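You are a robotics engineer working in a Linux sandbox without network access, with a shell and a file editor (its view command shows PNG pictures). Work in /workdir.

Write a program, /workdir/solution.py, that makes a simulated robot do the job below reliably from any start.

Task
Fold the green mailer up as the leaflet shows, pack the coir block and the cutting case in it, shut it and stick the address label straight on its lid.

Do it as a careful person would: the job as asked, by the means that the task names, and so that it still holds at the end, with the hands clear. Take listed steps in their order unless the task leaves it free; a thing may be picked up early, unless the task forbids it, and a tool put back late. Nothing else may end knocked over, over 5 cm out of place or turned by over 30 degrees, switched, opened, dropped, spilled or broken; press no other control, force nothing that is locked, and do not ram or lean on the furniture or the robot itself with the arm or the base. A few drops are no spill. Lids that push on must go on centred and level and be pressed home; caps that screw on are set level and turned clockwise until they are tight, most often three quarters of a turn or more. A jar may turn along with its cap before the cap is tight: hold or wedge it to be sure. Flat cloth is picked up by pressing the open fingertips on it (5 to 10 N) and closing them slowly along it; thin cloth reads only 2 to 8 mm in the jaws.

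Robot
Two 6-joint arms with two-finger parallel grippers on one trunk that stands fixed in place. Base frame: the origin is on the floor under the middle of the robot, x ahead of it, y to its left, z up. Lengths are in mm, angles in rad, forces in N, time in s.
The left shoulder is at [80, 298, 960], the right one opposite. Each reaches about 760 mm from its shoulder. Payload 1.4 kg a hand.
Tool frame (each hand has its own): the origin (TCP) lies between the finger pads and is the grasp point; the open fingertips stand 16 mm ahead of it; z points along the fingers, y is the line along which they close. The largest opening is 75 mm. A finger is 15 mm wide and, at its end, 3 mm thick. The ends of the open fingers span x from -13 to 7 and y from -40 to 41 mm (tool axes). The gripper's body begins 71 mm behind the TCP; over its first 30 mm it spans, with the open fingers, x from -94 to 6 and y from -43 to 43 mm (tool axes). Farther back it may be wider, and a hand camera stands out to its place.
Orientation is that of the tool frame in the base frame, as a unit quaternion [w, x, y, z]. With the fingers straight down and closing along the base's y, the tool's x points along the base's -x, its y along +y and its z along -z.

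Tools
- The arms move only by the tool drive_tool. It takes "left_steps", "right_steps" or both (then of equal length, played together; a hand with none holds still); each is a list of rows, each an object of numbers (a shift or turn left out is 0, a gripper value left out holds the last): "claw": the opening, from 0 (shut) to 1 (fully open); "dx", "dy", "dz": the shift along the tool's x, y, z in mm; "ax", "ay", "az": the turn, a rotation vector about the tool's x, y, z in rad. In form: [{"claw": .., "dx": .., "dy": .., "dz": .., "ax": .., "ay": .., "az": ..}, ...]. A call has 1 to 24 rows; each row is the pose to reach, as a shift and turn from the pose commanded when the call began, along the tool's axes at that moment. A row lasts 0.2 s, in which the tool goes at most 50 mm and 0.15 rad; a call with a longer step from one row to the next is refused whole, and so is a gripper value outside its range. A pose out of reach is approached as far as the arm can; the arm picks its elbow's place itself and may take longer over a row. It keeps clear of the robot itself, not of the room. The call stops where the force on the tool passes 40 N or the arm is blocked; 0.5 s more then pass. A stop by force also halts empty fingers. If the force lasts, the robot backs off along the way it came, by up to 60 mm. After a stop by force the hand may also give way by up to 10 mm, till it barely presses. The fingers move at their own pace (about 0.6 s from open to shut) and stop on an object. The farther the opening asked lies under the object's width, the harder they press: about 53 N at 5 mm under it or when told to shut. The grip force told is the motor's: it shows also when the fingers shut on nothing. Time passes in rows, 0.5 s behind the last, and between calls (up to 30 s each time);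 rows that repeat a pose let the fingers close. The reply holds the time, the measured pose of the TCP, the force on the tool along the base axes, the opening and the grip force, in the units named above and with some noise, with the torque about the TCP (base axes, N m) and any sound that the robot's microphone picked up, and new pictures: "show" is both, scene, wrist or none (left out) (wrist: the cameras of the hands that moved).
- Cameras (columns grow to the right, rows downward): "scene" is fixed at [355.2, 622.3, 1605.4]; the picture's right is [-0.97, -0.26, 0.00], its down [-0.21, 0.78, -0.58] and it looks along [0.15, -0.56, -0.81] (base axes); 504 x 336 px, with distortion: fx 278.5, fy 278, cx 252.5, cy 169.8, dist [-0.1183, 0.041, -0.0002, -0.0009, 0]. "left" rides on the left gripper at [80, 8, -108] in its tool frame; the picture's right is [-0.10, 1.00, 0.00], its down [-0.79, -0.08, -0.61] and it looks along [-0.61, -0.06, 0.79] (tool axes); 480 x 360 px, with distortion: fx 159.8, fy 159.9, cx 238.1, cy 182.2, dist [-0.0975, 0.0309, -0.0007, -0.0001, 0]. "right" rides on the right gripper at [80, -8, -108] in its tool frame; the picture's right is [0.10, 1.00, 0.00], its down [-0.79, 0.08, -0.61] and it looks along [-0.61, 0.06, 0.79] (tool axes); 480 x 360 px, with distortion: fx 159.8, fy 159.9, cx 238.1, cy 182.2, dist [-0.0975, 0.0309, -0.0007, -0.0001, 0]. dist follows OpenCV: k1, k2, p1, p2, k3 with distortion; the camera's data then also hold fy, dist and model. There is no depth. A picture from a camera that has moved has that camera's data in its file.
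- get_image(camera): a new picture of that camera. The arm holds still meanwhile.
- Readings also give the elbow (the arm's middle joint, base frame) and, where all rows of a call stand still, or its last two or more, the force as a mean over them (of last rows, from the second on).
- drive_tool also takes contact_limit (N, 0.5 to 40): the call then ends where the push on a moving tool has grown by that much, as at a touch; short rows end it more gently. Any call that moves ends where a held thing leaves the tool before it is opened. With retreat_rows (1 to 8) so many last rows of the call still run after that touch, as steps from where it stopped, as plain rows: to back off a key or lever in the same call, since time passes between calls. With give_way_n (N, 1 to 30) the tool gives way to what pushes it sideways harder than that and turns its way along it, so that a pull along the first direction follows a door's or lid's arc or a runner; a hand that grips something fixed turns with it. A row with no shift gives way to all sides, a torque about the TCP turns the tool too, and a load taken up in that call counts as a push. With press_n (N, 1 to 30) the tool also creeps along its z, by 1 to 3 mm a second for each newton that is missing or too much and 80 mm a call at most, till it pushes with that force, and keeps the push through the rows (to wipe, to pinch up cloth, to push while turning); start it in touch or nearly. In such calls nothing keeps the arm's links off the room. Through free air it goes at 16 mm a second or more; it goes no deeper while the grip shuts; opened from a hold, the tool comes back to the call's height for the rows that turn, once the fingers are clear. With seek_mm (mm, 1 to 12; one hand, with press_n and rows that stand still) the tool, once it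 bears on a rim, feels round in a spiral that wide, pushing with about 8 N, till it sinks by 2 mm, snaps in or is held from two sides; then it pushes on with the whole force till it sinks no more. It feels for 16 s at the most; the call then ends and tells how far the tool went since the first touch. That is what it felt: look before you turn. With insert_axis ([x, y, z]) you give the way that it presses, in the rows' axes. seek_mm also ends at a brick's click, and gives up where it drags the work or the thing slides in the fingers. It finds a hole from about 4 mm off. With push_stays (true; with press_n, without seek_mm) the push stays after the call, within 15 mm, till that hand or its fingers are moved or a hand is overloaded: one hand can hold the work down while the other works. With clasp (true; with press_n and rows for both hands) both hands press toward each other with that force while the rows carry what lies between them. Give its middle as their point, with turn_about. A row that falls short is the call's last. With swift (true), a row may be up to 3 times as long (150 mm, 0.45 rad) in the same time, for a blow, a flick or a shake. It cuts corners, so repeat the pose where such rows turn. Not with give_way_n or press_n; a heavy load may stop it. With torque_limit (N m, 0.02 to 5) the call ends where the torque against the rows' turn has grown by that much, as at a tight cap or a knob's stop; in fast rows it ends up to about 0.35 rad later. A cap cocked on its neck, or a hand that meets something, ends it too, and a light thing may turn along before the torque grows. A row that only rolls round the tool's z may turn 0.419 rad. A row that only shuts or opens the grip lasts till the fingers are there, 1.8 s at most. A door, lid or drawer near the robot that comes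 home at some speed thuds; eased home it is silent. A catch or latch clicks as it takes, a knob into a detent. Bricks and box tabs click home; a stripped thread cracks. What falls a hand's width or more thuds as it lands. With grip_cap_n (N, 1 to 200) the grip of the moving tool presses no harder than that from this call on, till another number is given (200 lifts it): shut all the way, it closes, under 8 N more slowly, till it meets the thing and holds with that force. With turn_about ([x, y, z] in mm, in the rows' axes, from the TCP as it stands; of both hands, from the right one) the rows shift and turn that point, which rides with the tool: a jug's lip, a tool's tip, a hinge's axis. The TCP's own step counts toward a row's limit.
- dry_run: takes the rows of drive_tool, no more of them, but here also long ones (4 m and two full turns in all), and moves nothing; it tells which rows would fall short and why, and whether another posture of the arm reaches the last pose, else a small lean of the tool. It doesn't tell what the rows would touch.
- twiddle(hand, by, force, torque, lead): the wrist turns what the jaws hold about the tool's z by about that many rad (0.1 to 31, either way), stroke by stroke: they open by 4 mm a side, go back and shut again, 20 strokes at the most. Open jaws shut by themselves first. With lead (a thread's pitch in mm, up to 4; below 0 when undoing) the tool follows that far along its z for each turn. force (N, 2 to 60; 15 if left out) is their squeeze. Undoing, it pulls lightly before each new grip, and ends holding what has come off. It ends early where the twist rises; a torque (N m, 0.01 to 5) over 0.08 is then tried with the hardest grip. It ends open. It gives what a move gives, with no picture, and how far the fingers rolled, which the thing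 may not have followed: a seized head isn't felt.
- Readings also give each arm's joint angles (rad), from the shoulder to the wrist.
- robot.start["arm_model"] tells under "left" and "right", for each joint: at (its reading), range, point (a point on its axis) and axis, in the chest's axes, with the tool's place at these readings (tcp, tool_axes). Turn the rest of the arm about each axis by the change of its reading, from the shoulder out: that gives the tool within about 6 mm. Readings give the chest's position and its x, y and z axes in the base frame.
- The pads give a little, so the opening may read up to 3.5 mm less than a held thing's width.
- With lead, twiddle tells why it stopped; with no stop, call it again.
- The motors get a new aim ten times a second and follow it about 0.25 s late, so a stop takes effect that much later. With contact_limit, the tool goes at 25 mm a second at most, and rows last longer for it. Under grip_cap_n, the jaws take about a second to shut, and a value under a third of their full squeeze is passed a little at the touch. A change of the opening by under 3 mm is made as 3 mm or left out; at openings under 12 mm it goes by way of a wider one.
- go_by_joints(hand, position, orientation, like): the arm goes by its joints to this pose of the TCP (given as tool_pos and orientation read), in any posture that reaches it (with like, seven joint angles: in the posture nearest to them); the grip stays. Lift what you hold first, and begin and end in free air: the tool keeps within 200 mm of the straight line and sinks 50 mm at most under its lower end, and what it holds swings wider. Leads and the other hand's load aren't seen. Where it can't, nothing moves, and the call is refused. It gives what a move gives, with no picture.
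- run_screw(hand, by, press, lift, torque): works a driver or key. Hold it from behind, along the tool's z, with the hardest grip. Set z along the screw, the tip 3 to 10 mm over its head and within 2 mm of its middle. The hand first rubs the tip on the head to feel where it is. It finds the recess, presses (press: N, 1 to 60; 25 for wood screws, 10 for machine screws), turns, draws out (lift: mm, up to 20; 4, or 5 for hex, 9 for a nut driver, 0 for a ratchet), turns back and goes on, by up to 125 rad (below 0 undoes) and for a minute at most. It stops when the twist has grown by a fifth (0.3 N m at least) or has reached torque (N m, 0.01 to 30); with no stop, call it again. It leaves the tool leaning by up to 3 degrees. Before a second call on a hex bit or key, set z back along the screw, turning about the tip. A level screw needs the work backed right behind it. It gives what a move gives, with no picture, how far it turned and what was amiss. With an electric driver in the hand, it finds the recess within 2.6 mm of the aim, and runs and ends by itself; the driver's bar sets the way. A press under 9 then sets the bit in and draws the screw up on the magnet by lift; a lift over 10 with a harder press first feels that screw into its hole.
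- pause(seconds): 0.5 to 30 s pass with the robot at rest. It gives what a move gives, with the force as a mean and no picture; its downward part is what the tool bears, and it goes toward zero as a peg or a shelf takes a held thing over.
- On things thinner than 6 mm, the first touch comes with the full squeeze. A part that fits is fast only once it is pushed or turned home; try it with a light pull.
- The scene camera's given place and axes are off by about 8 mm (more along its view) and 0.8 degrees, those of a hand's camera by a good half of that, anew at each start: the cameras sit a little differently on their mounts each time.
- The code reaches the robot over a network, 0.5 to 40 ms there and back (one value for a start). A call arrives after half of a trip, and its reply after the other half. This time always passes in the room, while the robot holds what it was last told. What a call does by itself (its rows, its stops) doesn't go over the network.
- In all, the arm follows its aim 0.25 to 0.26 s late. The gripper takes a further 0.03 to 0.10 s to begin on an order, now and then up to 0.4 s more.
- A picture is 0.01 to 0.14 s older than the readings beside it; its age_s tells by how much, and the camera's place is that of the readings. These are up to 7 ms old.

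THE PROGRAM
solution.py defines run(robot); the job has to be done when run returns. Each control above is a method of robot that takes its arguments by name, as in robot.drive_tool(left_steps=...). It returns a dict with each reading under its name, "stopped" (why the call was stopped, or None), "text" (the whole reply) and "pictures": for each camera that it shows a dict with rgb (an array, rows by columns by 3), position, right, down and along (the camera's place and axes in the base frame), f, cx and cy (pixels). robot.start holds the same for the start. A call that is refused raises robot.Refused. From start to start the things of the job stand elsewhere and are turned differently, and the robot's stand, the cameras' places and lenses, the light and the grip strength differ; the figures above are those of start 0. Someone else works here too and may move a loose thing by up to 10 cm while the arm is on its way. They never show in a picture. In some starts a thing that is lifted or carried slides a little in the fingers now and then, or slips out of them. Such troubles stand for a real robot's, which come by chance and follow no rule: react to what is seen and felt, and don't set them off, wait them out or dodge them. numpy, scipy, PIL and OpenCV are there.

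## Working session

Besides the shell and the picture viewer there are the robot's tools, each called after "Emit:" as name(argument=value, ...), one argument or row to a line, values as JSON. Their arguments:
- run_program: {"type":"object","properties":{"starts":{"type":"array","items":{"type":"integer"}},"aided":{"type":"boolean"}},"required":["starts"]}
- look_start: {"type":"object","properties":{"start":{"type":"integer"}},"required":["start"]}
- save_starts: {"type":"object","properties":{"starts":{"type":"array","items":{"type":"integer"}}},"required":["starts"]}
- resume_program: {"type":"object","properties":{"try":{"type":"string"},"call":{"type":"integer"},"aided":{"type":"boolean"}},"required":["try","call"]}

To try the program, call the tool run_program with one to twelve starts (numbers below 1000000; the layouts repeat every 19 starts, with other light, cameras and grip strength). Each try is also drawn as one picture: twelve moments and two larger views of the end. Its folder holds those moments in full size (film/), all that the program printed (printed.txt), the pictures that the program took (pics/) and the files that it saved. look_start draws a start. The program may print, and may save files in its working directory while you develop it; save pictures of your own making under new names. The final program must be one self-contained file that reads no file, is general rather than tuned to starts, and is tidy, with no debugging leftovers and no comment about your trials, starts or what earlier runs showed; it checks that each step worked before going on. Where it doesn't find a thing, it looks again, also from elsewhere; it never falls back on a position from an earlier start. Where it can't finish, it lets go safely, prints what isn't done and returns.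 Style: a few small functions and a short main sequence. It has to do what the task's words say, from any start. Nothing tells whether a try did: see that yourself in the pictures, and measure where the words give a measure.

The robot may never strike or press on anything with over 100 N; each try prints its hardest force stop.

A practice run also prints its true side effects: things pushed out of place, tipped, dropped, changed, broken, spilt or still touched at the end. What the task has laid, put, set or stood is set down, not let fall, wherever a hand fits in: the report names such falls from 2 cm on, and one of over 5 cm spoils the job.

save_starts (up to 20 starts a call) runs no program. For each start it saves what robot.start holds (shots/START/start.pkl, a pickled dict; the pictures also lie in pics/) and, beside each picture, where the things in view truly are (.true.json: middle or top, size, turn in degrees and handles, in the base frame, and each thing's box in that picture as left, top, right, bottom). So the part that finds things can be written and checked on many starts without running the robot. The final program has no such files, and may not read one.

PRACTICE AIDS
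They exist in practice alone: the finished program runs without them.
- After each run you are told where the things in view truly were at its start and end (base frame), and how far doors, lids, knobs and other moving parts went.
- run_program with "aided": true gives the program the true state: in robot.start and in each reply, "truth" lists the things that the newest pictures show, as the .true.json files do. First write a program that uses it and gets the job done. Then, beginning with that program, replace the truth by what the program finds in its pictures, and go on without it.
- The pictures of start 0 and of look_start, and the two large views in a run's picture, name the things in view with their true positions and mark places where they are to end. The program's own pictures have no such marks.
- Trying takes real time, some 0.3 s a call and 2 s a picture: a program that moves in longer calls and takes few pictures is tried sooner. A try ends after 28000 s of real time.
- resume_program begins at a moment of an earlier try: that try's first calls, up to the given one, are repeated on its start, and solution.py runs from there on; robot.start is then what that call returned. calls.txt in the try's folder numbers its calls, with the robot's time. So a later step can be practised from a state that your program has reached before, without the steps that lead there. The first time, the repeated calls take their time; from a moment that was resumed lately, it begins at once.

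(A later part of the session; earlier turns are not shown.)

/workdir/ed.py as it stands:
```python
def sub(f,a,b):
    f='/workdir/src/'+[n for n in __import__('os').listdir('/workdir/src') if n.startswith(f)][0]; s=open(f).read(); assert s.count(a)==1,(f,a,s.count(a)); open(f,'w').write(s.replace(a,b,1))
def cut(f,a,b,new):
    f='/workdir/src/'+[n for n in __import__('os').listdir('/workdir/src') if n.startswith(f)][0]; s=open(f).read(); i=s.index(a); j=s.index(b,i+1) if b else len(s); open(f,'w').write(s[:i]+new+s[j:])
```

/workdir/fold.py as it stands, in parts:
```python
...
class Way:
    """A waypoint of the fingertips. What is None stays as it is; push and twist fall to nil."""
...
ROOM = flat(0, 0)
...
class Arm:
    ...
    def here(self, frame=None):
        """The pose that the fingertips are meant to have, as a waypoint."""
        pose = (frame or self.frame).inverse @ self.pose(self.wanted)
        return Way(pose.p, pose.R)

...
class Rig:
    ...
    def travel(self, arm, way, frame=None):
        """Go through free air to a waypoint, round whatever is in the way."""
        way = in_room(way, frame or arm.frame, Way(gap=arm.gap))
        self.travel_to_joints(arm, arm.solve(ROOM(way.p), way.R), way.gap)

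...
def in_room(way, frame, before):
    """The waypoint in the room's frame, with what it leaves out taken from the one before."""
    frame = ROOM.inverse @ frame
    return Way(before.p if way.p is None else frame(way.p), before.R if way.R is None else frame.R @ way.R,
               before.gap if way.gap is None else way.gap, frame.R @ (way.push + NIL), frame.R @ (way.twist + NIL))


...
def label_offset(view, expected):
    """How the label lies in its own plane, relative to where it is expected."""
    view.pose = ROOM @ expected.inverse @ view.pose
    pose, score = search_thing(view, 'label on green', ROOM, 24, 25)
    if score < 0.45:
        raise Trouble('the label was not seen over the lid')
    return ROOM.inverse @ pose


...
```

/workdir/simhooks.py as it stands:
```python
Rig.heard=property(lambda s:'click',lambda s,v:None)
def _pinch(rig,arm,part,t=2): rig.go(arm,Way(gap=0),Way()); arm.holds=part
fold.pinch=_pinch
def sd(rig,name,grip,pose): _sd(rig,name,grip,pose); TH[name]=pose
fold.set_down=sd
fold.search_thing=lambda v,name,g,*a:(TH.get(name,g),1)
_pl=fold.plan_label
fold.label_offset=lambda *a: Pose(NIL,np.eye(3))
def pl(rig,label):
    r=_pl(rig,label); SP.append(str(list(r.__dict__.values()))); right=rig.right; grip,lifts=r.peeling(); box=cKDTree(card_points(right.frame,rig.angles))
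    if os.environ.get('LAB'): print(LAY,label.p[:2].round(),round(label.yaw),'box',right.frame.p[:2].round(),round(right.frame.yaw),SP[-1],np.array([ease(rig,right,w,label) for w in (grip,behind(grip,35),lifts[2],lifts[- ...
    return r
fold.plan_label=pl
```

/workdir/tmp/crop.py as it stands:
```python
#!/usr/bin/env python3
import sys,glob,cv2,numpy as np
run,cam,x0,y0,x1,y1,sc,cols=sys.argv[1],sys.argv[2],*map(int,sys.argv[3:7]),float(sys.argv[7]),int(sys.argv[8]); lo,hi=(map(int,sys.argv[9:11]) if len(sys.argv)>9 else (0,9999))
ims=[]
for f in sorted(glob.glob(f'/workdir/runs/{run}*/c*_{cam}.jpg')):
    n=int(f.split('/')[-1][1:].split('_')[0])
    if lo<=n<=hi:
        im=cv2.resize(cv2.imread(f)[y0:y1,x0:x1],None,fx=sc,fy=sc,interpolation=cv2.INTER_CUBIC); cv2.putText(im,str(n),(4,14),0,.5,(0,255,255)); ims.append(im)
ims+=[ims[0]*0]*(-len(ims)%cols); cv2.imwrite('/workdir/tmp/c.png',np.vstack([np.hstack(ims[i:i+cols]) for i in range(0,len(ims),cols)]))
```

Emit:
resume_program(
  try="080_start1",
  call=361,
  aided=true,
)

```text
start 1: the program ran to its end; ended at 814 s after 27 calls; force stops 0; side effects: none; picture: runs/087_start1/film.png
truly, at the start (base frame, mm): green mailer middle [459.0, 185.0, 736.0], turned -107.0 degrees; coir block middle [328.0, 377.0, 743.0], turned 101.0 degrees; green mailer inside top [463.0, 184.0, 738.0], turned -107.0 degrees; cutting case middle [597.0, 492.0, 743.0], turned -92.0 degrees; address label middle [519.0, -181.0, 810.0], turned -115.0 degrees; green mailer right front ear middle [350.0, 98.0, 736.0], turned to -0.0 degrees (shut 90.0, open 0.0); green mailer right inner wall middle [404.0, 3.0, 736.0], turned to -0.0 degrees (shut 90.0, open 0.0); green mailer right wall top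 middle [413.0, 33.0, 736.0], turned to -0.0 degrees (shut 90.0, open 0.0); green mailer right outer wall middle [423.0, 65.0, 736.0], turned to -0.0 degrees (shut 90.0, open 0.0); green mailer front wall middle [382.0, 208.0, 736.0], turned to 0.0 degrees (shut 90.0, open 0.0); green mailer left front ear middle [417.0, 318.0, 736.0], turned to -0.0 degrees (shut 90.0, open 0.0); green mailer right back ear middle [502.0, 52.0, 736.0], turned to 0.0 degrees (shut 90.0, open 0.0); green mailer left outer wall middle [496.0, 305.0, 736.0], turned to -0.0 degrees (shut 90.0, open 0.0); green mailer left wall top middle [505.0, 336.0, 736.0], turned to -0.0 degrees (shut 90.0, open 0.0); green mailer left inner wall middle [515.0, 367.0, 736.0], turned to -0.0 degrees (shut 90.0, open 0.0); green mailer back wall middle [537.0, 161.0, 736.0], turned to -0.0 degrees (shut 90.0, open 0.0)
truly, at the end (base frame, mm): green mailer middle [476.0, 1.0, 736.0], turned -85.0 degrees; green mailer inside top [480.0, 1.0, 738.0], turned -85.0 degrees; address label middle [475.0, -1.0, 795.0], turned -85.0 degrees; green mailer lid middle [477.0, 1.0, 793.0], turned to 91.5 degrees (shut 90.0, open 0.0); green mailer back wall middle [527.0, 6.0, 766.0], turned to 91.1 degrees (shut 90.0, open 0.0); green mailer left wall top middle [468.0, 93.0, 796.0], turned to 85.3 degrees (shut 90.0, open 0.0); green mailer front wall middle [425.0, -4.0, 766.0], turned to 89.3 degrees (shut 90.0, open 0.0); green mailer tuck flap middle [428.0, -3.0, 765.0], turned to 88.1 degrees (shut 90.0, open 0.0); green mailer left inner wall middle [468.0, 90.0, 767.0], turned to 94.0 degrees (shut 90.0, open 0.0); green mailer right front ear middle [455.0, -94.0, 765.0], turned to 89.4 degrees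 (shut 90.0, open 0.0); green mailer right wall top middle [485.0, -91.0, 796.0], turned to 88.3 degrees (shut 90.0, open 0.0); green mailer left outer wall middle [468.0, 97.0, 766.0], turned to 89.5 degrees (shut 90.0, open 0.0); green mailer right lid wing middle [485.0, -81.0, 772.0], turned to 95.7 degrees (shut 90.0, open 0.0); green mailer left front ear middle [439.0, 91.0, 765.0], turned to 89.4 degrees (shut 90.0, open 0.0); green mailer right inner wall middle [484.0, -88.0, 767.0], turned to 91.0 degrees (shut 90.0, open 0.0); green mailer right outer wall middle [485.0, -95.0, 766.0], turned to 89.5 degrees (shut 90.0, open 0.0)
truly, parts that move: green mailer right front ear turns from 90 (shut) to 0 (open) degrees: -0 at the start, -0 to 89.4 on the way, 89.4 at the end; green mailer right inner wall turns from 90 (shut) to 0 (open) degrees: -0 at the start, -0 to 91 on the way, 91 at the end; green mailer right wall top turns from 90 (shut) to 0 (open) degrees: -0 at the start, -0 to 88.3 on the way, 88.3 at the end; green mailer right outer wall turns from 90 (shut) to 0 (open) degrees: -0 at the start, -0 to 89.5 on the way, 89.5 at the end; green mailer front wall turns from 90 (shut) to 0 (open) degrees: 0 at the start, 0 to 89.3 on the way, 89.3 at the end; green mailer left front ear turns from 90 (shut) to 0 (open) degrees: -0 at the start, -0 to 89.4 on the way, 89.4 at the end; green mailer right back ear turns from 90 (shut) to 0 (open) degrees: 0 at the start, 0 to 0 on the way, 0 at the end; green mailer left outer wall turns from 90 (shut) to 0 (open) degrees: -0 at the start, -0 to 89.5 on the way, 89.5 at the end
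FAILED stick_label ValueError('matmul: Input operand 0 does not have enough dimensions (has 0, gufunc core with signature (n?,k),(k,m?)->(n?,m?) requires 1)')
```

```bash
cd /workdir && ./ll | sed 's/|.*//; s/ back:.*//'; tmp/crop.py 087 left 240 0 480 200 1.8 4
```

```text
===== take_label call 361 0s
365 THING label [518. -186.] -30 0.63 err [-1. -4.6] -5.0
367 THING label [523. -183.] -24 0.56 err [4. -2.2] 0.8
 LabelHold(corner=-1, heading=-15, roll=90, pitch=38, flip=0)
370 peel r [-16 -215 75] d [-1 -3 0] 
371 peel r [-16 -215 75] d [2 -5 5] 
372 peel r [-4 -215 117] d [2 -2 1] 
373 peel r [0 -205 151] d [1 2 -1] 
===== stick_label call 373 25s
377 lay_label r [-24 -42 111] d [-1 3 2] 
 searched 0.64 72 -> 0.64 72
378 LOOK lay_label l 0.64/72 [477 2 2] 5.8 tilt [-0.2 0.4] err [0.6 0.5] 0.6
378 THING label on green [3. -2.] -10 0.69
 label seen [479. 2. 834.] -3.9 true [476.0, 1.0, 835.0] -95.0 24 box lid:91 flap:88 Rwing:96 Linner:94 @[476 1] 5.1
379 lay_label r [-20 -46 69] d [1 -1 -1] 
380 LOOK lay_label l 0.77/71 [478 1 2] 5.7 tilt [-0.2 0.2] err [1. 0.5] 0.6
380 THING label on green [7. -4.] -14 0.87
 label seen [482. 1. 798.] 1.4 true [480.0, -1.0, 802.0] -89.0 6 box lid:91 flap:88 Rwing:96 Linner:94 @[476 1] 5.1
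381 lay_label r [-21 -48 69] d [0 -1 -1] 
382 LOOK lay_label l 0.78/71 [478 1 2] 5.8 tilt [-0.1 0.2] err [1.1 0.4] 0.7
382 THING label on green [6. -3.] -14 0.87
 label seen [476. 2. 798.] 5.9 true [474.0, 0.0, 802.0] -85.0 6 box lid:91 flap:88 Rwing:96 Linner:94 @[476 1] 5.1
383 stick_label r [-21 -48 66] d [0 -2 -1] 
384 stick_label l [22 10 106] d [0 1 -1] 
385 stick_label l [22 10 60] d [0 1 3] 
386 stick_label r [-21 -48 68] d [1 -2 0] 
387 stick_label r [-64 -47 103] d [-2 0 -1] 
388 lift_off l [22 10 90] d [-3 2 -4] 
FAILED ValueError('matmul: Input operand 0 does not have enough dimensions (has 0, gufunc core with signature (n?,k),(k,m?)->(n?,m?) requires 1)') attempt:1742 stick_label:1710 travel:670 solve:233 joints:226 backward:169
end 388 65s
```

View /workdir/tmp/c.png

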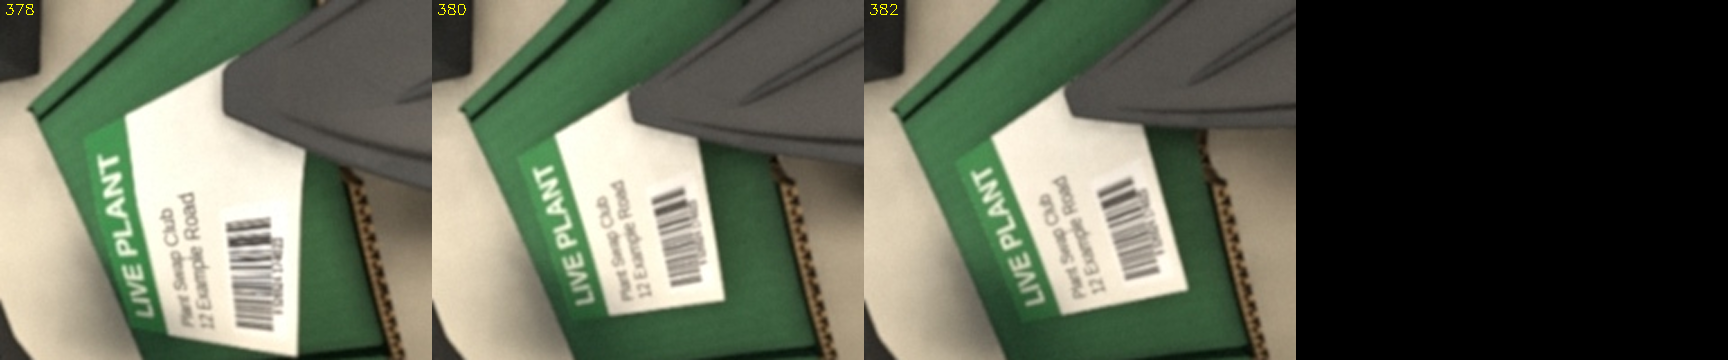

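```bash
cd /workdir
cat > tmp/e1.py <<'EOF'
from ed import *
sub('4', "in_room(way, frame or arm.frame, Way(gap=arm.gap))", "in_room(way, frame or arm.frame, replace(arm.here(ROOM), gap=arm.gap))")
sub('8q', "'label on green', ROOM, 24, 25)", "'label on green', ROOM, 24, 35)")
EOF
PYTHONPATH=. python3 tmp/e1.py; cat > b <<'EOF'
#!/bin/bash
# ./b [extra cfg] : dev build with the usual quiet list
/workdir/build "dict(quiet=('travel','survey','rest','stroke','park','settle','pick','bring','set_down'), $1)"
EOF
chmod +x b; ./b; ./sim.py all 2>&1 | grep -v fix| cut -c1-200
```

```text
travel:670<find_thing:906 rslack 0:2j3 0:2j3 1:2j3 1:2j3 2:2j3 2:2j3 4:2j3 4:2j3 7:2j3
fold_front:1189<<module>:77 llow 0:12 1:12 2:12 3:12 4:12 5:12 6:12 7:12 8:12
bend_flap:1535<tuck_flap:1551 gap 0:22 1:22 2:22 3:22 4:22 5:22 6:22 7:22 8:22
bend_flap:1535<tuck_flap:1552 gap 0:18 1:18 2:18 3:18 4:18 5:18 6:18 7:18 8:18
bend_flap:1535<tuck_flap:1553 gap 0:19 1:19 2:19 3:19 4:19 5:19 6:19 7:19 8:19
tuck_flap:1554<<module>:77 gap 0:21 1:21 2:21 3:21 4:21 5:21 6:21 7:21 8:21
travel:670<find_thing:906 lslack 2:2j3 2:2j3 14:2j3 14:2j3 17:2j3 17:2j3
travel:670<hover:931 lslack 6:2j3 13:1j2 14:2j3
travel:670<lay_label:1681 gap 6:21 15:20 18:19
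travel:670<take_front:1132 ltrunk 10:12 15:11 18:14
take_front:1133<<module>:77 ltrunk 10:12 15:11 18:14
settle:686<take_front:1134 ltrunk 10:13 15:14
take_front:1135<<module>:77 ltrunk 10:13 15:14
take_front:1138<<module>:77 ltrunk 10:12 15:11 18:14
pick:947<park:990 lslack 13:2j2
settle:686<pick:948 lslack 13:3j2
stick_label:1713<<module>:77 lslack 14:1j2
```

Emit:
run_program(
  starts=[2,3],
  aided=true,
)

```text
start 2: the program ran to its end; ended at 764 s after 358 calls; force stops 0; side effects: none; picture: runs/088_start2/film.png
truly, at the start (base frame, mm): green mailer middle [387.0, 83.0, 736.0], turned -36.0 degrees; coir block middle [473.0, 383.0, 743.0], turned -163.0 degrees; green mailer inside top [390.0, 87.0, 738.0], turned -36.0 degrees; cutting case middle [344.0, 350.0, 743.0], turned -178.0 degrees; address label middle [283.0, -281.0, 810.0], turned -100.0 degrees; green mailer left lid wing middle [395.0, 276.0, 736.0], turned to 0.0 degrees (shut 90.0, open 0.0); green mailer front wall middle [340.0, 18.0, 736.0], turned to 0.0 degrees (shut 90.0, open 0.0); green mailer left back ear middle [340.0, 215.0, 736.0], turned to 0.0 degrees (shut 90.0, open 0.0); green mailer left front ear middle [247.0, 86.0, 736.0], turned to -0.0 degrees (shut 90.0, open 0.0); green mailer left wall top middle [258.0, 176.0, 736.0], turned to -0.0 degrees (shut 90.0, open 0.0); green mailer right front ear middle [434.0, -48.0, 736.0], turned to -0.0 degrees (shut 90.0, open 0.0); green mailer left inner wall middle [233.0, 194.0, 736.0], turned to -0.0 degrees (shut 90.0, open 0.0); green mailer left outer wall middle [285.0, 157.0, 736.0], turned to -0.0 degrees (shut 90.0, open 0.0); green mailer lid middle [481.0, 214.0, 736.0],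 turned to -0.0 degrees (shut 90.0, open 0.0); green mailer back wall middle [434.0, 149.0, 736.0], turned to -0.0 degrees (shut 90.0, open 0.0); green mailer tuck flap middle [525.0, 275.0, 736.0], turned to -0.0 degrees (shut 90.0, open 0.0)
truly, at the end (base frame, mm): green mailer inside top [490.0, -76.0, 738.0], turned -87.0 degrees; address label middle [483.0, -54.0, 795.0], turned -87.0 degrees; label feeder middle [330.0, -289.0, 772.0], turned -100.0 degrees; green mailer right wall top middle [491.0, -169.0, 796.0], turned to 86.6 degrees (shut 90.0, open 0.0); green mailer right outer wall middle [491.0, -172.0, 766.0], turned to 89.5 degrees (shut 90.0, open 0.0); green mailer right inner wall middle [490.0, -165.0, 767.0], turned to 92.7 degrees (shut 90.0, open 0.0); green mailer right lid wing middle [491.0, -160.0, 772.0], turned to 91.7 degrees (shut 90.0, open 0.0); green mailer front wall middle [434.0, -79.0, 766.0], turned to 89.3 degrees (shut 90.0, open 0.0); green mailer tuck flap middle [437.0, -79.0, 765.0], turned to 88.1 degrees (shut 90.0, open 0.0); green mailer lid middle [486.0, -76.0, 793.0], turned to 91.5 degrees (shut 90.0, open 0.0); green mailer back wall middle [536.0, -73.0, 766.0], turned to 91.2 degrees (shut 90.0, open 0.0)
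truly, parts that move: green mailer left lid wing turns from 90 (shut) to 0 (open) degrees: 0 at the start, -0.2 to 172 on the way, 103.3 at the end; green mailer front wall turns from 90 (shut) to 0 (open) degrees: 0 at the start, 0 to 148.9 on the way, 89.3 at the end; green mailer left back ear turns from 90 (shut) to 0 (open) degrees: 0 at the start, -6.5 to 158.1 on the way, 89.5 at the end; green mailer left front ear turns from 90 (shut) to 0 (open) degrees: -0 at the start, -28.9 to 155.7 on the way, 89.4 at the end; green mailer left wall top turns from 90 (shut) to 0 (open) degrees: -0 at the start, -3.9 to 99.3 on the way, 87 at the end; green mailer right front ear turns from 90 (shut) to 0 (open) degrees: -0 at the start, -28.9 to 151.4 on the way, 89.4 at the end; green mailer left inner wall turns from 90 (shut) to 0 (open) degrees: -0 at the start, -1.5 to 109.9 on the way, 92.3 at the end; green mailer left outer wall turns from 90 (shut) to 0 (open) degrees: -0 at the start, -6.4 to 90.4 on the way, 89.5 at the end

start 3: the program ran to its end; ended at 467 s after 213 calls; force stops 0; side effects: swap box flap is still touched; swap box right side is still touched; swap box right inner is still touched; swap box right roll is still touched; picture: runs/088_start3/film.png
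truly, at the start (base frame, mm): green mailer middle [493.0, 11.0, 736.0], turned -86.0 degrees; coir block middle [382.0, 246.0, 743.0], turned 113.0 degrees; green mailer inside top [497.0, 12.0, 738.0], turned -86.0 degrees; cutting case middle [548.0, 414.0, 743.0], turned -24.0 degrees; address label middle [489.0, -334.0, 810.0], turned -73.0 degrees; green mailer right front ear middle [422.0, -109.0, 736.0], turned to -0.0 degrees (shut 90.0, open 0.0); green mailer front wall middle [412.0, 5.0, 736.0], turned to 0.0 degrees (shut 90.0, open 0.0); green mailer right outer wall middle [502.0, -114.0, 736.0], turned to -0.0 degrees (shut 90.0, open 0.0); green mailer left front ear middle [405.0, 120.0, 736.0], turned to -0.0 degrees (shut 90.0, open 0.0); green mailer right wall top middle [504.0, -147.0, 736.0], turned to -0.0 degrees (shut 90.0, open 0.0); green mailer right inner wall middle [507.0, -179.0, 736.0], turned to -0.0 degrees (shut 90.0, open 0.0); green mailer left inner wall middle [479.0, 201.0, 736.0], turned to -0.0 degrees (shut 90.0, open 0.0); green mailer left wall top middle [481.0, 169.0, 736.0], turned to -0.0 degrees (shut 90.0, open 0.0); green mailer left outer wall middle [483.0, 136.0, 736.0], turned to -0.0 degrees (shut 90.0, open 0.0); green mailer right back ear middle [580.0, -97.0, 736.0], turned to 0.0 degrees (shut 90.0, open 0.0); label feeder middle [535.0, -320.0, 772.0], turned -73.0 degrees
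truly, at the end (base frame, mm): green mailer middle [417.0, 142.0, 737.0], turned -65.0 degrees; coir block middle [372.0, 501.0, 743.0], turned -90.0 degrees; green mailer inside top [420.0, 143.0, 739.0], turned -65.0 degrees; cutting case middle [473.0, 501.0, 743.0], turned 91.0 degrees; address label middle [489.0, -334.0, 810.0], turned -73.0 degrees; green mailer right back ear middle [482.0, 70.0, 766.0], turned to 89.5 degrees (shut 90.0, open 0.0); green mailer right outer wall middle [457.0, 55.0, 767.0], turned to 89.6 degrees (shut 90.0, open 0.0); green mailer right inner wall middle [454.0, 61.0, 768.0], turned to 97.0 degrees (shut 90.0, open 0.0); green mailer right wall top middle [456.0, 58.0, 797.0], turned to 83.4 degrees (shut 90.0, open 0.0); green mailer right front ear middle [429.0, 45.0, 766.0], turned to 89.4 degrees (shut 90.0, open 0.0); green mailer tuck flap middle [458.0, 161.0, 922.0], turned to -1.1 degrees (shut 90.0, open 0.0); green mailer left lid wing middle [416.0, 258.0, 846.0], turned to 1.1 degrees (shut 90.0, open 0.0); green mailer right lid wing middle [506.0, 66.0, 847.0], turned to 1.2 degrees (shut 90.0, open 0.0); green mailer back wall middle [464.0, 164.0, 767.0], turned to 89.1 degrees (shut 90.0, open 0.0); green mailer lid middle [461.0, 163.0, 846.0], turned to 3.9 degrees (shut 90.0, open 0.0); green mailer front wall middle [369.0, 119.0, 766.0], turned to 88.4 degrees (shut 90.0, open 0.0)
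truly, parts that move: green mailer right front ear turns from 90 (shut) to 0 (open) degrees: -0 at the start, -32 to 151.7 on the way, 89.4 at the end; green mailer front wall turns from 90 (shut) to 0 (open) degrees: 0 at the start, 0 to 149.6 on the way, 88.4 at the end; green mailer right outer wall turns from 90 (shut) to 0 (open) degrees: -0 at the start, -0 to 90.4 on the way, 89.6 at the end; green mailer left front ear turns from 90 (shut) to 0 (open) degrees: -0 at the start, -32 to -0 on the way, -13.6 at the end; green mailer right wall top turns from 90 (shut) to 0 (open) degrees: -0 at the start, -0 to 99 on the way, 83.4 at the end; green mailer right inner wall turns from 90 (shut) to 0 (open) degrees: -0 at the start, -0 to 110.4 on the way, 97 at the end; green mailer left inner wall turns from 90 (shut) to 0 (open) degrees: -0 at the start, -2 to 0.1 on the way, -0.1 at the end; green mailer left wall top turns from 90 (shut) to 0 (open) degrees: -0 at the start, -3.7 to 0.1 on the way, 0.1 at the end
clear_table: the cutting case is not in the hand
fold_right: stopped in row 2 (right hand): the arm was blocked; the commanded pose is now the measured one
FAILED fold_right Trouble('stopped in row 2 (right hand): the arm was blocked; the commanded pose is now the measured one')
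```

```bash
cd /workdir; ls runs | tail -3; for d in $(ls runs | tail -2); do echo == $d; ./ll $d | tail -12; done
```

```text
087_start1
088_start2
088_start3
== 088_start2
348 stick_label l [25 -38 83] d [-5 1 -4] 
349 stick_label l [25 38 83] d [-5 6 -10] 
350 stick_label l [0 38 83] d [-8 2 -10] 
351 stick_label l [0 -38 83] d [-5 1 -7] 
352 stick_label l [-25 0 83] d [-6 5 -11] 
353 stick_label l [-25 -38 82] d [-7 4 -11] 
354 stick_label l [-25 38 83] d [-5 5 -7] 
 searched 0.69 75 -> 0.7 77
356 LOOK stick_label l 0.70/77 [489 -75 4] 3.5 tilt [-0.5 -0.1] err [3.3 1.3] 0.0 back:89/91 front:89/? lid:75/92 flap:99/88 Lwing:100/103 Rwing:94/92
356 THING label on green [-1. 22.] 1 0.99
 label seen [487. -53. 796.] 4.1 true [483.0, -54.0, 795.0] -87.0 3 box lid:92 Lwing:103 Rwing:92 flap:88 @[486 -76] 3.4
end 358 1010s
== 088_start3
205 LOOK roll_side r 0.95/135 [415 137 1] 24.7 tilt [0.4 -0.3] err [4.8 -5.4] -0.0 back:88/87 front:89/87 Lfear:-11/? lid:4/4 Router:92/90 Rtop:76/99 Rinner:35/19
206 roll_side r [26 -88 31] d [-7 6 -5] 
207 lock_side r [26 -90 22] d [-3 7 1] 
208 lock_side r [26 -92 30] d [-1 0 -3] w 8.5 
209 lock_side r [26 -92 30] d [-1 -1 -4] w 9.1 
210 lock_side r [26 -92 11] d [2 0 12] w 9.4 
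211 !! heard: click
211 lock_side r [26 -92 11] d [3 0 7] w 9.4 
212 lock_side r [26 -92 11] d [2 0 -1] w 9.4 
213 !! stops so far: 1 stopped in row 2 (right hand): the arm was blocked; the commanded pose is now the measured one left_tool_pos [430.1, 216.5, 939.8] left_contact_force [0.0, 0.3, 0.6] left_joint angles [-0.072, 0.084, 0.0, 2.
FAILED Trouble('stopped in row 2 (right hand): the arm was blocked; the commanded pose is now the measured one') attempt:1741 fold_right:1376 lock_side:1344 go:665 move:662 _play:1794 play:644
end 213 498s
```

```bash
cd /workdir && nproc; ./ll 088_start2 | grep -E 'LOOK|THING|label|Label|!!|=====|spot|cal ' | sed -E 's/ tilt \[[^]]*\]//' | cut -c1-170 | awk 'NR>0' | tail -75; grep -n '213 !!' runs/088_start3/log.txt | cut -c1-700
```

```text
2
145 LOOK fold_ear r 0.92/68 [429 138 0] 24.0 err [2.6 1.8] -0.2 back:80/82 front:86/? Lfear:-12/? Rfear:-15/-12 lid:8/4
151 LOOK fold_ear r 0.97/140 [425 139 -2] 23.6 err [-0.3 1.7] 0.1 back:79/81 front:87/? Lfear:-12/? Rfear:-11/-12 lid:7/5 Rbear:88/92
162 LOOK roll_side r 0.95/207 [425 137 -4] 24.4 err [0.5 0.2] 0.1 back:88/88 front:89/? Lfear:-12/? Rfear:88/87 lid:6/5 Rbear:89/92
166 LOOK roll_side r 0.93/161 [410 137 -1] 25.0 err [-0.1 -0. ] 0.2 back:83/82 front:87/? Lfear:-12/? Rfear:88/87 lid:6/5 Rbear:90/92 Router:8/7 Rtop:3/4 Rinner:2/4
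171 LOOK roll_side r 0.92/136 [414 135 0] 24.6 err [3.8 -0.9] -0.2 back:87/86 front:86/86 Lfear:-12/? lid:5/6 Rbear:90/92 Router:91/90 Rtop:75/98 Rinner:35/19
177 !! heard: click
===== fold_left call 182 449s
 spot fold_left<run [430. 95.] -6 edge 236
191 LOOK fold_ear l 0.85/80 [441 96 0] -6.1 err [5.2 4.5] 0.8 back:87/88 front:86/88 Lfear:-12/?
197 LOOK fold_ear l 0.94/140 [435 95 -2] -6.8 err [0.2 4.3] 0.1 back:88/88 front:87/89 Lfear:-10/-12 lid:-3/-3
203 LOOK roll_side l 0.96/189 [434 95 -2] -7.3 err [-0.4 5.2] 0.2 back:89/88 front:89/89 lid:-5/-3
207 LOOK roll_side l 0.90/167 [434 94 -1] -7.1 err [-1.4 5.1] -0.1 back:89/88 front:91/89 lid:-3/? Louter:5/10 Ltop:4/5 Linner:4/5
211 LOOK roll_side l 0.91/115 [437 94 2] -6.9 err [1.6 5.1] 0.0 back:89/? front:89/? lid:-3/? Louter:91/90 Ltop:75/99 Linner:35/18
216 !! heard: click
===== turn_for_packing call 225 606s
 spot turn_for_packing<run [428. 170.] -101 edge 236
===== pack_block call 227 616s
229 LOOK pack l 0.79/93 [424 162 0] -100.3 err [-1.3 -3.6] 0.1 back:89/? front:89/89
231 THING coir block [468. 509.] 90 0.84 err [-1. 7.6] 0.0
===== pack_case call 244 642s
246 LOOK pack l 0.76/93 [420 150 -1] -99.4 err [-2. -4.6] -0.2 back:89/89 front:89/89 flap:-4/-1
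248 THING cutting case [369. 511.] -87 0.77 err [-3. 7.4] 0.6
===== fold_wings call 261 668s
263 LOOK take_wall l 0.92/130 [422 154 1] -99.3 err [1.9 5.4] -0.7 back:89/89 front:89/89 flap:-3/-1
 spot fold_wings<run [455. 10.] 2 edge 236
269 LOOK take_lid r 0.93/113 [453 6 1] 2.1 err [3. 0.] 0.4 back:89/89 front:89/90 flap:-3/?
277 LOOK fold_wing l 0.89/148 [453 8 -1] 2.0 err [1.1 1.7] 0.3 back:89/90 front:89/? flap:-3/-1
287 LOOK fold_wing r 0.94/148 [449 6 -2] 3.9 err [1.3 0.1] 0.5 back:89/90 front:89/90 Lwing:172/172
===== tuck_flap call 293 803s
 spot tuck_flap<run [485. 5.] -2 edge 236
298 LOOK tuck_flap r 0.85/68 [483 9 -2] 0.5 err [2.8 6.2] -0.1 back:89/91 front:89/90 lid:45/42 Lwing:172/172 Rwing:94/92
306 LOOK tuck_flap r 0.79/62 [479 18 -3] 7.4 err [0.6 20.3] 0.5 back:89/91 front:89/90 lid:67/66 flap:105/105 Lwing:172/172 Rwing:94/92
===== shut_lid call 306 845s
315 LOOK shut_lid r 0.81/87 [474 2 1] 6.7 err [-0.5 1.9] 0.3 back:89/91 front:89/89 lid:84/91 flap:94/88 Lwing:100/103 Rwing:94/92
===== take_label call 315 872s
317 THING label [281. -287.] -8 0.75 err [-1.6 -6. ] 1.6
319 THING label [282. -280.] -9 0.72 err [-1. 1.] 1.0
 LabelHold(corner=-1, heading=90, roll=-90, pitch=45, flip=0)
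===== stick_label call 325 898s
329 lay_label r [-25 -42 110] d [-3 2 0] 
330 LOOK lay_label l 0.56/51 [475 1 3] 6.5 err [1.1 1.4] 0.2 back:89/91 front:89/89 lid:80/91 flap:94/88 Lwing:100/? Rwing:94/92
330 THING label on green [-4. -23.] 0 0.51
 label seen [473. -22. 834.] 7.1 true [467.0, -5.0, 824.0] -83.0 35 box lid:91 Rwing:92 flap:88 @[474 0] 6.3
331 lay_label r [-19 -19 68] d [-3 1 0] 
332 LOOK lay_label l 0.77/68 [478 3 1] 6.9 err [3.3 2.8] -0.1 back:89/91 front:89/89 lid:78/91 flap:94/89 Lwing:100/103 Rwing:94/92
332 THING label on green [-3. 0.] 1 0.91
 label seen [474. 25. 798.] 7.5 true [470.0, 23.0, 802.0] -83.0 2 box lid:91 flap:89 Rwing:92 Lwing:103 @[474 0] 6.9
333 lay_label r [-19 -41 68] d [4 1 2] 
334 LOOK lay_label l 0.87/73 [486 -14 -1] 4.7 err [2.9 4.6] 0.2 back:89/91 front:89/89 lid:78/88 flap:95/91 Lwing:100/103 Rwing:94/92
334 THING label on green [3. 3.] 0 0.94
 label seen [483. 6. 798.] 5.5 true [480.0, 4.0, 805.0] -85.0 1 box lid:88 flap:91 Rwing:92 Lwing:103 @[483 -19] 4.6
335 lay_label r [-19 -61 68] d [3 0 3] 
336 LOOK lay_label l 0.84/71 [488 -34 -1] 4.2 err [3.4 5. ] 0.2 back:89/91 front:89/89 lid:75/88 flap:97/91 Lwing:100/? Rwing:94/92
336 THING label on green [2. 2.] 0 0.94
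 label seen [485. -15. 798.] 5.1 true [482.0, -16.0, 805.0] -86.0 3 box lid:88 flap:91 Rwing:92 @[484 -39] 4.0
337 lay_label r [-20 -80 68] d [3 0 4] 
338 LOOK lay_label l 0.88/67 [489 -53 -2] 3.1 err [3.4 5.3] 0.3 back:89/91 front:89/89 lid:72/88 flap:99/91 Lwing:100/? Rwing:94/92
338 THING label on green [2. 3.] 0 0.91
 label seen [488. -34. 798.] 3.4 true [484.0, -35.0, 805.0] -87.0 3 box lid:88 flap:91 Rwing:92 @[486 -59] 2.9
339 stick_label r [-21 -99 65] d [0 1 4] 
340 stick_label l [22 10 106] d [-3 1 -1] 
341 stick_label l [22 10 64] d [-3 -1 4] 
342 stick_label r [-21 -99 67] d [2 -1 3] 
343 stick_label r [-23 -140 109] d [1 -1 -2] 
347 stick_label l [0 0 83] d [-5 1 -5] 
348 stick_label l [25 -38 83] d [-5 1 -4] 
349 stick_label l [25 38 83] d [-5 6 -10] 
350 stick_label l [0 38 83] d [-8 2 -10] 
351 stick_label l [0 -38 83] d [-5 1 -7] 
352 stick_label l [-25 0 83] d [-6 5 -11] 
353 stick_label l [-25 -38 82] d [-7 4 -11] 
354 stick_label l [-25 38 83] d [-5 5 -7] 
356 LOOK stick_label l 0.70/77 [489 -75 4] 3.5 err [3.3 1.3] 0.0 back:89/91 front:89/? lid:75/92 flap:99/88 Lwing:100/103 Rwing:94/92
356 THING label on green [-1. 22.] 1 0.99
 label seen [487. -53. 796.] 4.1 true [483.0, -54.0, 795.0] -87.0 3 box lid:92 Lwing:103 Rwing:92 flap:88 @[486 -76] 3.4
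103:213 !! stops so far: 1 stopped in row 2 (right hand): the arm was blocked; the commanded pose is now the measured one left_tool_pos [430.1, 216.5, 939.8] left_contact_force [0.0, 0.3, 0.6] left_joint angles [-0.072, 0.084, 0.0, 2.128, 0.37, 0.649, -0.997] right_tool_pos [471.9, 62.2, 756.5] right_contact_force [0.7, -0.1, 1.5] right_joint angles [0.756, 0.888, 0.0, 1.648, -0.157, 1.761, 0.286]
```

```bash
cd /workdir && ls && wc -l src/*.py && cat src/8q_label.py src/9_main.py
```

```text
__pycache__
b
box.py
build
devlib.py
dry.py
ed.py
fold.py
kin2.py
lib.py
ll
log.txt
mot2.py
old
opt.py
pics
runs
sheet.py
shots
sim.py
simhooks.py
solution.py
src
start0
steps.py
tmp
vis.py
  123 src/1_geometry.py
  168 src/2_arms.py
  305 src/3_vision.py
  228 src/4_rig.py
   73 src/5_calibrate.py
  117 src/6_things.py
  213 src/7_walls.py
  176 src/8_sides.py
  178 src/8p_lid.py
  139 src/8q_label.py
   33 src/9_main.py
 1753 total
# ---------------------------------------------------------------- the label

LID_TOP = 61


@dataclass
class LabelHold:
    """How the right hand takes the label: at its left (1) or right (-1) free corner, and how it is turned."""
    corner: int
    heading: float
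    roll: float
    pitch: float
    flip: float                                              # the label's turn on the lid

    @property
    def place(self):
        return Pose(LID_TOP * Z, turn(Z, self.flip))

    def way(self, pitch, z=0, **more):
        return Way(vec(-25, 42 * self.corner, z), turn(Z, self.heading) @ aim(pitch - 90, 0, self.roll), **more)

    def laying(self, z=5, **more):
        return self.way(13 + abs(self.heading) / 8, z, **more)

    def peeling(self, outer=0):
        """The grip, and waypoints that lift the label off from there, its short edge first."""
        grip = self.way(self.pitch, gap=15 + self.pitch / 3)
        grip.p += outer * vec(-0.4, self.corner, 0)
        lifts = ((1, 0, 5, 8), (2, 1, 10, 18), (4, 2, 16, 28), (6, 4, 24, 26), (10, 6, 36, 15), (12, 12, 52, 0), (8, 16, 70, 0))
        return grip, [Way(grip.p + vec(u, -self.corner * v, z + self.pitch / 6),
                          grip.R @ turn(Z, roll * self.corner * cos(self.heading))) for u, v, z, roll in lifts]


def plan_label(rig, label):
    """The hold with which the right arm best reaches both the feeder and the lid."""
    right, box = rig.right, cKDTree(card_points(rig.right.frame, rig.angles))

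    def merit(hold):
        grip, lifts = hold.peeling()
        spare = [ease(rig, right, way, label) for way in (grip, behind(grip, 35), lifts[2], lifts[-1])]
        spare += [ease(rig, right, way, right.frame @ hold.place) for way in (hold.laying(), behind(hold.laying(30), 45))]
        spare += [clearance(right.spheres(right.joints(label(way.p), label.R @ way.R), 20), box).min() / 2 + 4
                  for way in (grip, lifts[2])]
        return 2 * min(*spare, 6) - abs(hold.heading + 5 * hold.corner) / 30 - hold.pitch / 6 - hold.flip / 180

    options = product((-1, 1), range(-15, 91, 15), (-90, 90), (15, 22, 30, 38, 45), (0, 180))
    return max((LabelHold(corner, -corner * skew, *rest) for corner, skew, *rest in options), key=merit)


def peel(rig, label, grip, lifts):
    """Pinch the label and lift it; if it clings to the feeder, let it go again."""
    right = rig.right
    rig.go(right, behind(grip, 30), grip, frame=label, step=10)
    rig.go(right, Way(gap=0), Way(), grip_cap_n=200)
    rig.go(right, *lifts[:5], Way(), Way(), frame=label, step=4)
    if right.pose(right.at).p[2] < right.pose(right.wanted).p[2] - 15:
        rig.go(right, lifts[1], replace(grip, gap=0), grip, Way(), behind(grip, 35), frame=label, step=6)
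        return False
    rig.go(right, *lifts[5:], frame=label, step=6)
    return True


def take_label(rig):
    """Peel the label off its feeder by a corner."""
    right, label = rig.right, find_thing(rig, 'label')
    over = ROOM.inverse(label.p) + 30 * unit((label.p - shoulder(right.side)) * vec(1, 1, 0)) + 90 * Z
    rig.travel(right, Way(over, outstretched(right, label.p), gap=20), ROOM)
    label, score = search_thing(rig.view(right), 'label', label, 40, 30)
    if score < 0.45:
        raise Trouble('the label could not be made out')
    rig.feeder = feeder_points(label)
    rig.label_hold = plan_label(rig, label)
    tries = [rig.label_hold.peeling(outer) for outer in (0, 4, 7)]
    rig.travel(right, behind(tries[0][0], 35), label)
    rig.settle(right)
    for grip, lifts in tries:
        if peel(rig, label, grip, lifts):
            right.holds, right.grasped = 'label', 0
            return
    raise Trouble('the label did not come off the feeder')


def label_offset(view, expected):
    """How the label lies in its own plane, relative to where it is expected."""
    view.pose = ROOM @ expected.inverse @ view.pose
    pose, score = search_thing(view, 'label on green', ROOM, 24, 35)
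    if score < 0.45:
        raise Trouble('the label was not seen over the lid')
    return ROOM.inverse @ pose


OVER_LID = Way(vec(75, -8, 140), aim(-25, 25, 60), gap=0)


def lay_label(rig, hold):
    """Lower the label on to the lid and set it straight; return the frame in which the hand then is."""
    left, right = rig.arms
    frame = levelled(right.frame) @ hold.place
    rig.travel(right, hold.laying(70), frame)
    rig.travel(left, OVER_LID)
    for height in (50, 8, 8, 8, 8):
        rig.go(right, hold.laying(height + 8), hold.laying(height), frame=frame, step=6)
        offset = label_offset(rig.look(left), frame @ Pose((0.85 * height - 5) * Z, np.eye(3)))
        better = levelled(left.frame) @ hold.place @ offset.inverse
        if height < 10 and norm((better.p - frame.p)[:2]) < 5 and abs(wrap(better.yaw - frame.yaw)) < 1.2:
            break
        frame = better
    return frame


def dab(point, force=6):
    return [Way(vec(*point, 20)), *touch_down(vec(*point, 1))[1:], Way(push=-force * Z), Way(push=-force * Z)]


def stick_label(rig):
    """Lay the label on the lid, pin it with the left fingertips, let go and dab it down all over."""
    left, right, hold = *rig.arms, rig.label_hold
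    frame = lay_label(rig, hold)
    lid, pin = levelled(left.frame) @ hold.place, (22, -10 * hold.corner)
    rig.go(right, hold.laying(), frame=frame, step=4)
    rig.go(left, Way(hold.place((*pin, 45)), aim(-2, 26, 60)))
    rig.go(left, *dab(pin), Way(push=-3 * Z), frame=lid)
    right.holds = None
    with suppress(Trouble):
        rig.go(right, hold.laying(7, gap=8), Way(), frame=frame)
    rig.go(right, behind(hold.laying(7, gap=8), 25), behind(hold.laying(30), 45), frame=frame, step=5)
    lift_off(rig, left, 30)
    rig.travel(left, Way((40, 110, 150)))
    rest(rig, right)
    for point in ((0, 0), (25, -38), (25, 38), (0, 38), (0, -38), (-25, 0), (-25, -38), (-25, 38)):
        with suppress(Trouble):
            rig.go(left, *dab(point), Way(), Way(vec(*point, 20)), frame=lid)
    rig.travel(left, OVER_LID)
    offset = label_offset(rig.look(left), levelled(left.frame) @ hold.place)
    rest(rig, left)
    if abs(offset.yaw) > 5:
        raise Trouble('the label is not straight')


# ---------------------------------------------------------------- the job

STEPS = (calibrate, find_feeder, clear_table, take_front, crease_walls, fold_front, fold_back, fold_right, fold_left,
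         turn_for_packing, pack_block, pack_case, fold_wings, tuck_flap, shut_lid, take_label, stick_label)


def withdraw(rig):
    """Let go of everything and take both hands away."""
    for arm in rig.arms:
        arm.lever, arm.holds = NIL, None
        rig.go(arm, Way(gap=min(arm.width + 20, 75)), Way(), grip_cap_n=200)
        away = behind(arm.here(), 70)
        rig.go(arm, away, step=12)
    for arm in rig.arms:
        rest(rig, arm)


def attempt(rig, step):
    for rig.tries in range(5):
        try:
            return step(rig)
        except Trouble as trouble:
            print(f'{step.__name__}: {trouble}')
            if step not in (clear_table, pack_block, pack_case, take_front):
                raise
            withdraw(rig)
    raise Trouble('it failed five times')


def run(robot):
    rig = Rig(robot)
    for step in STEPS:
        attempt(rig, step)
```

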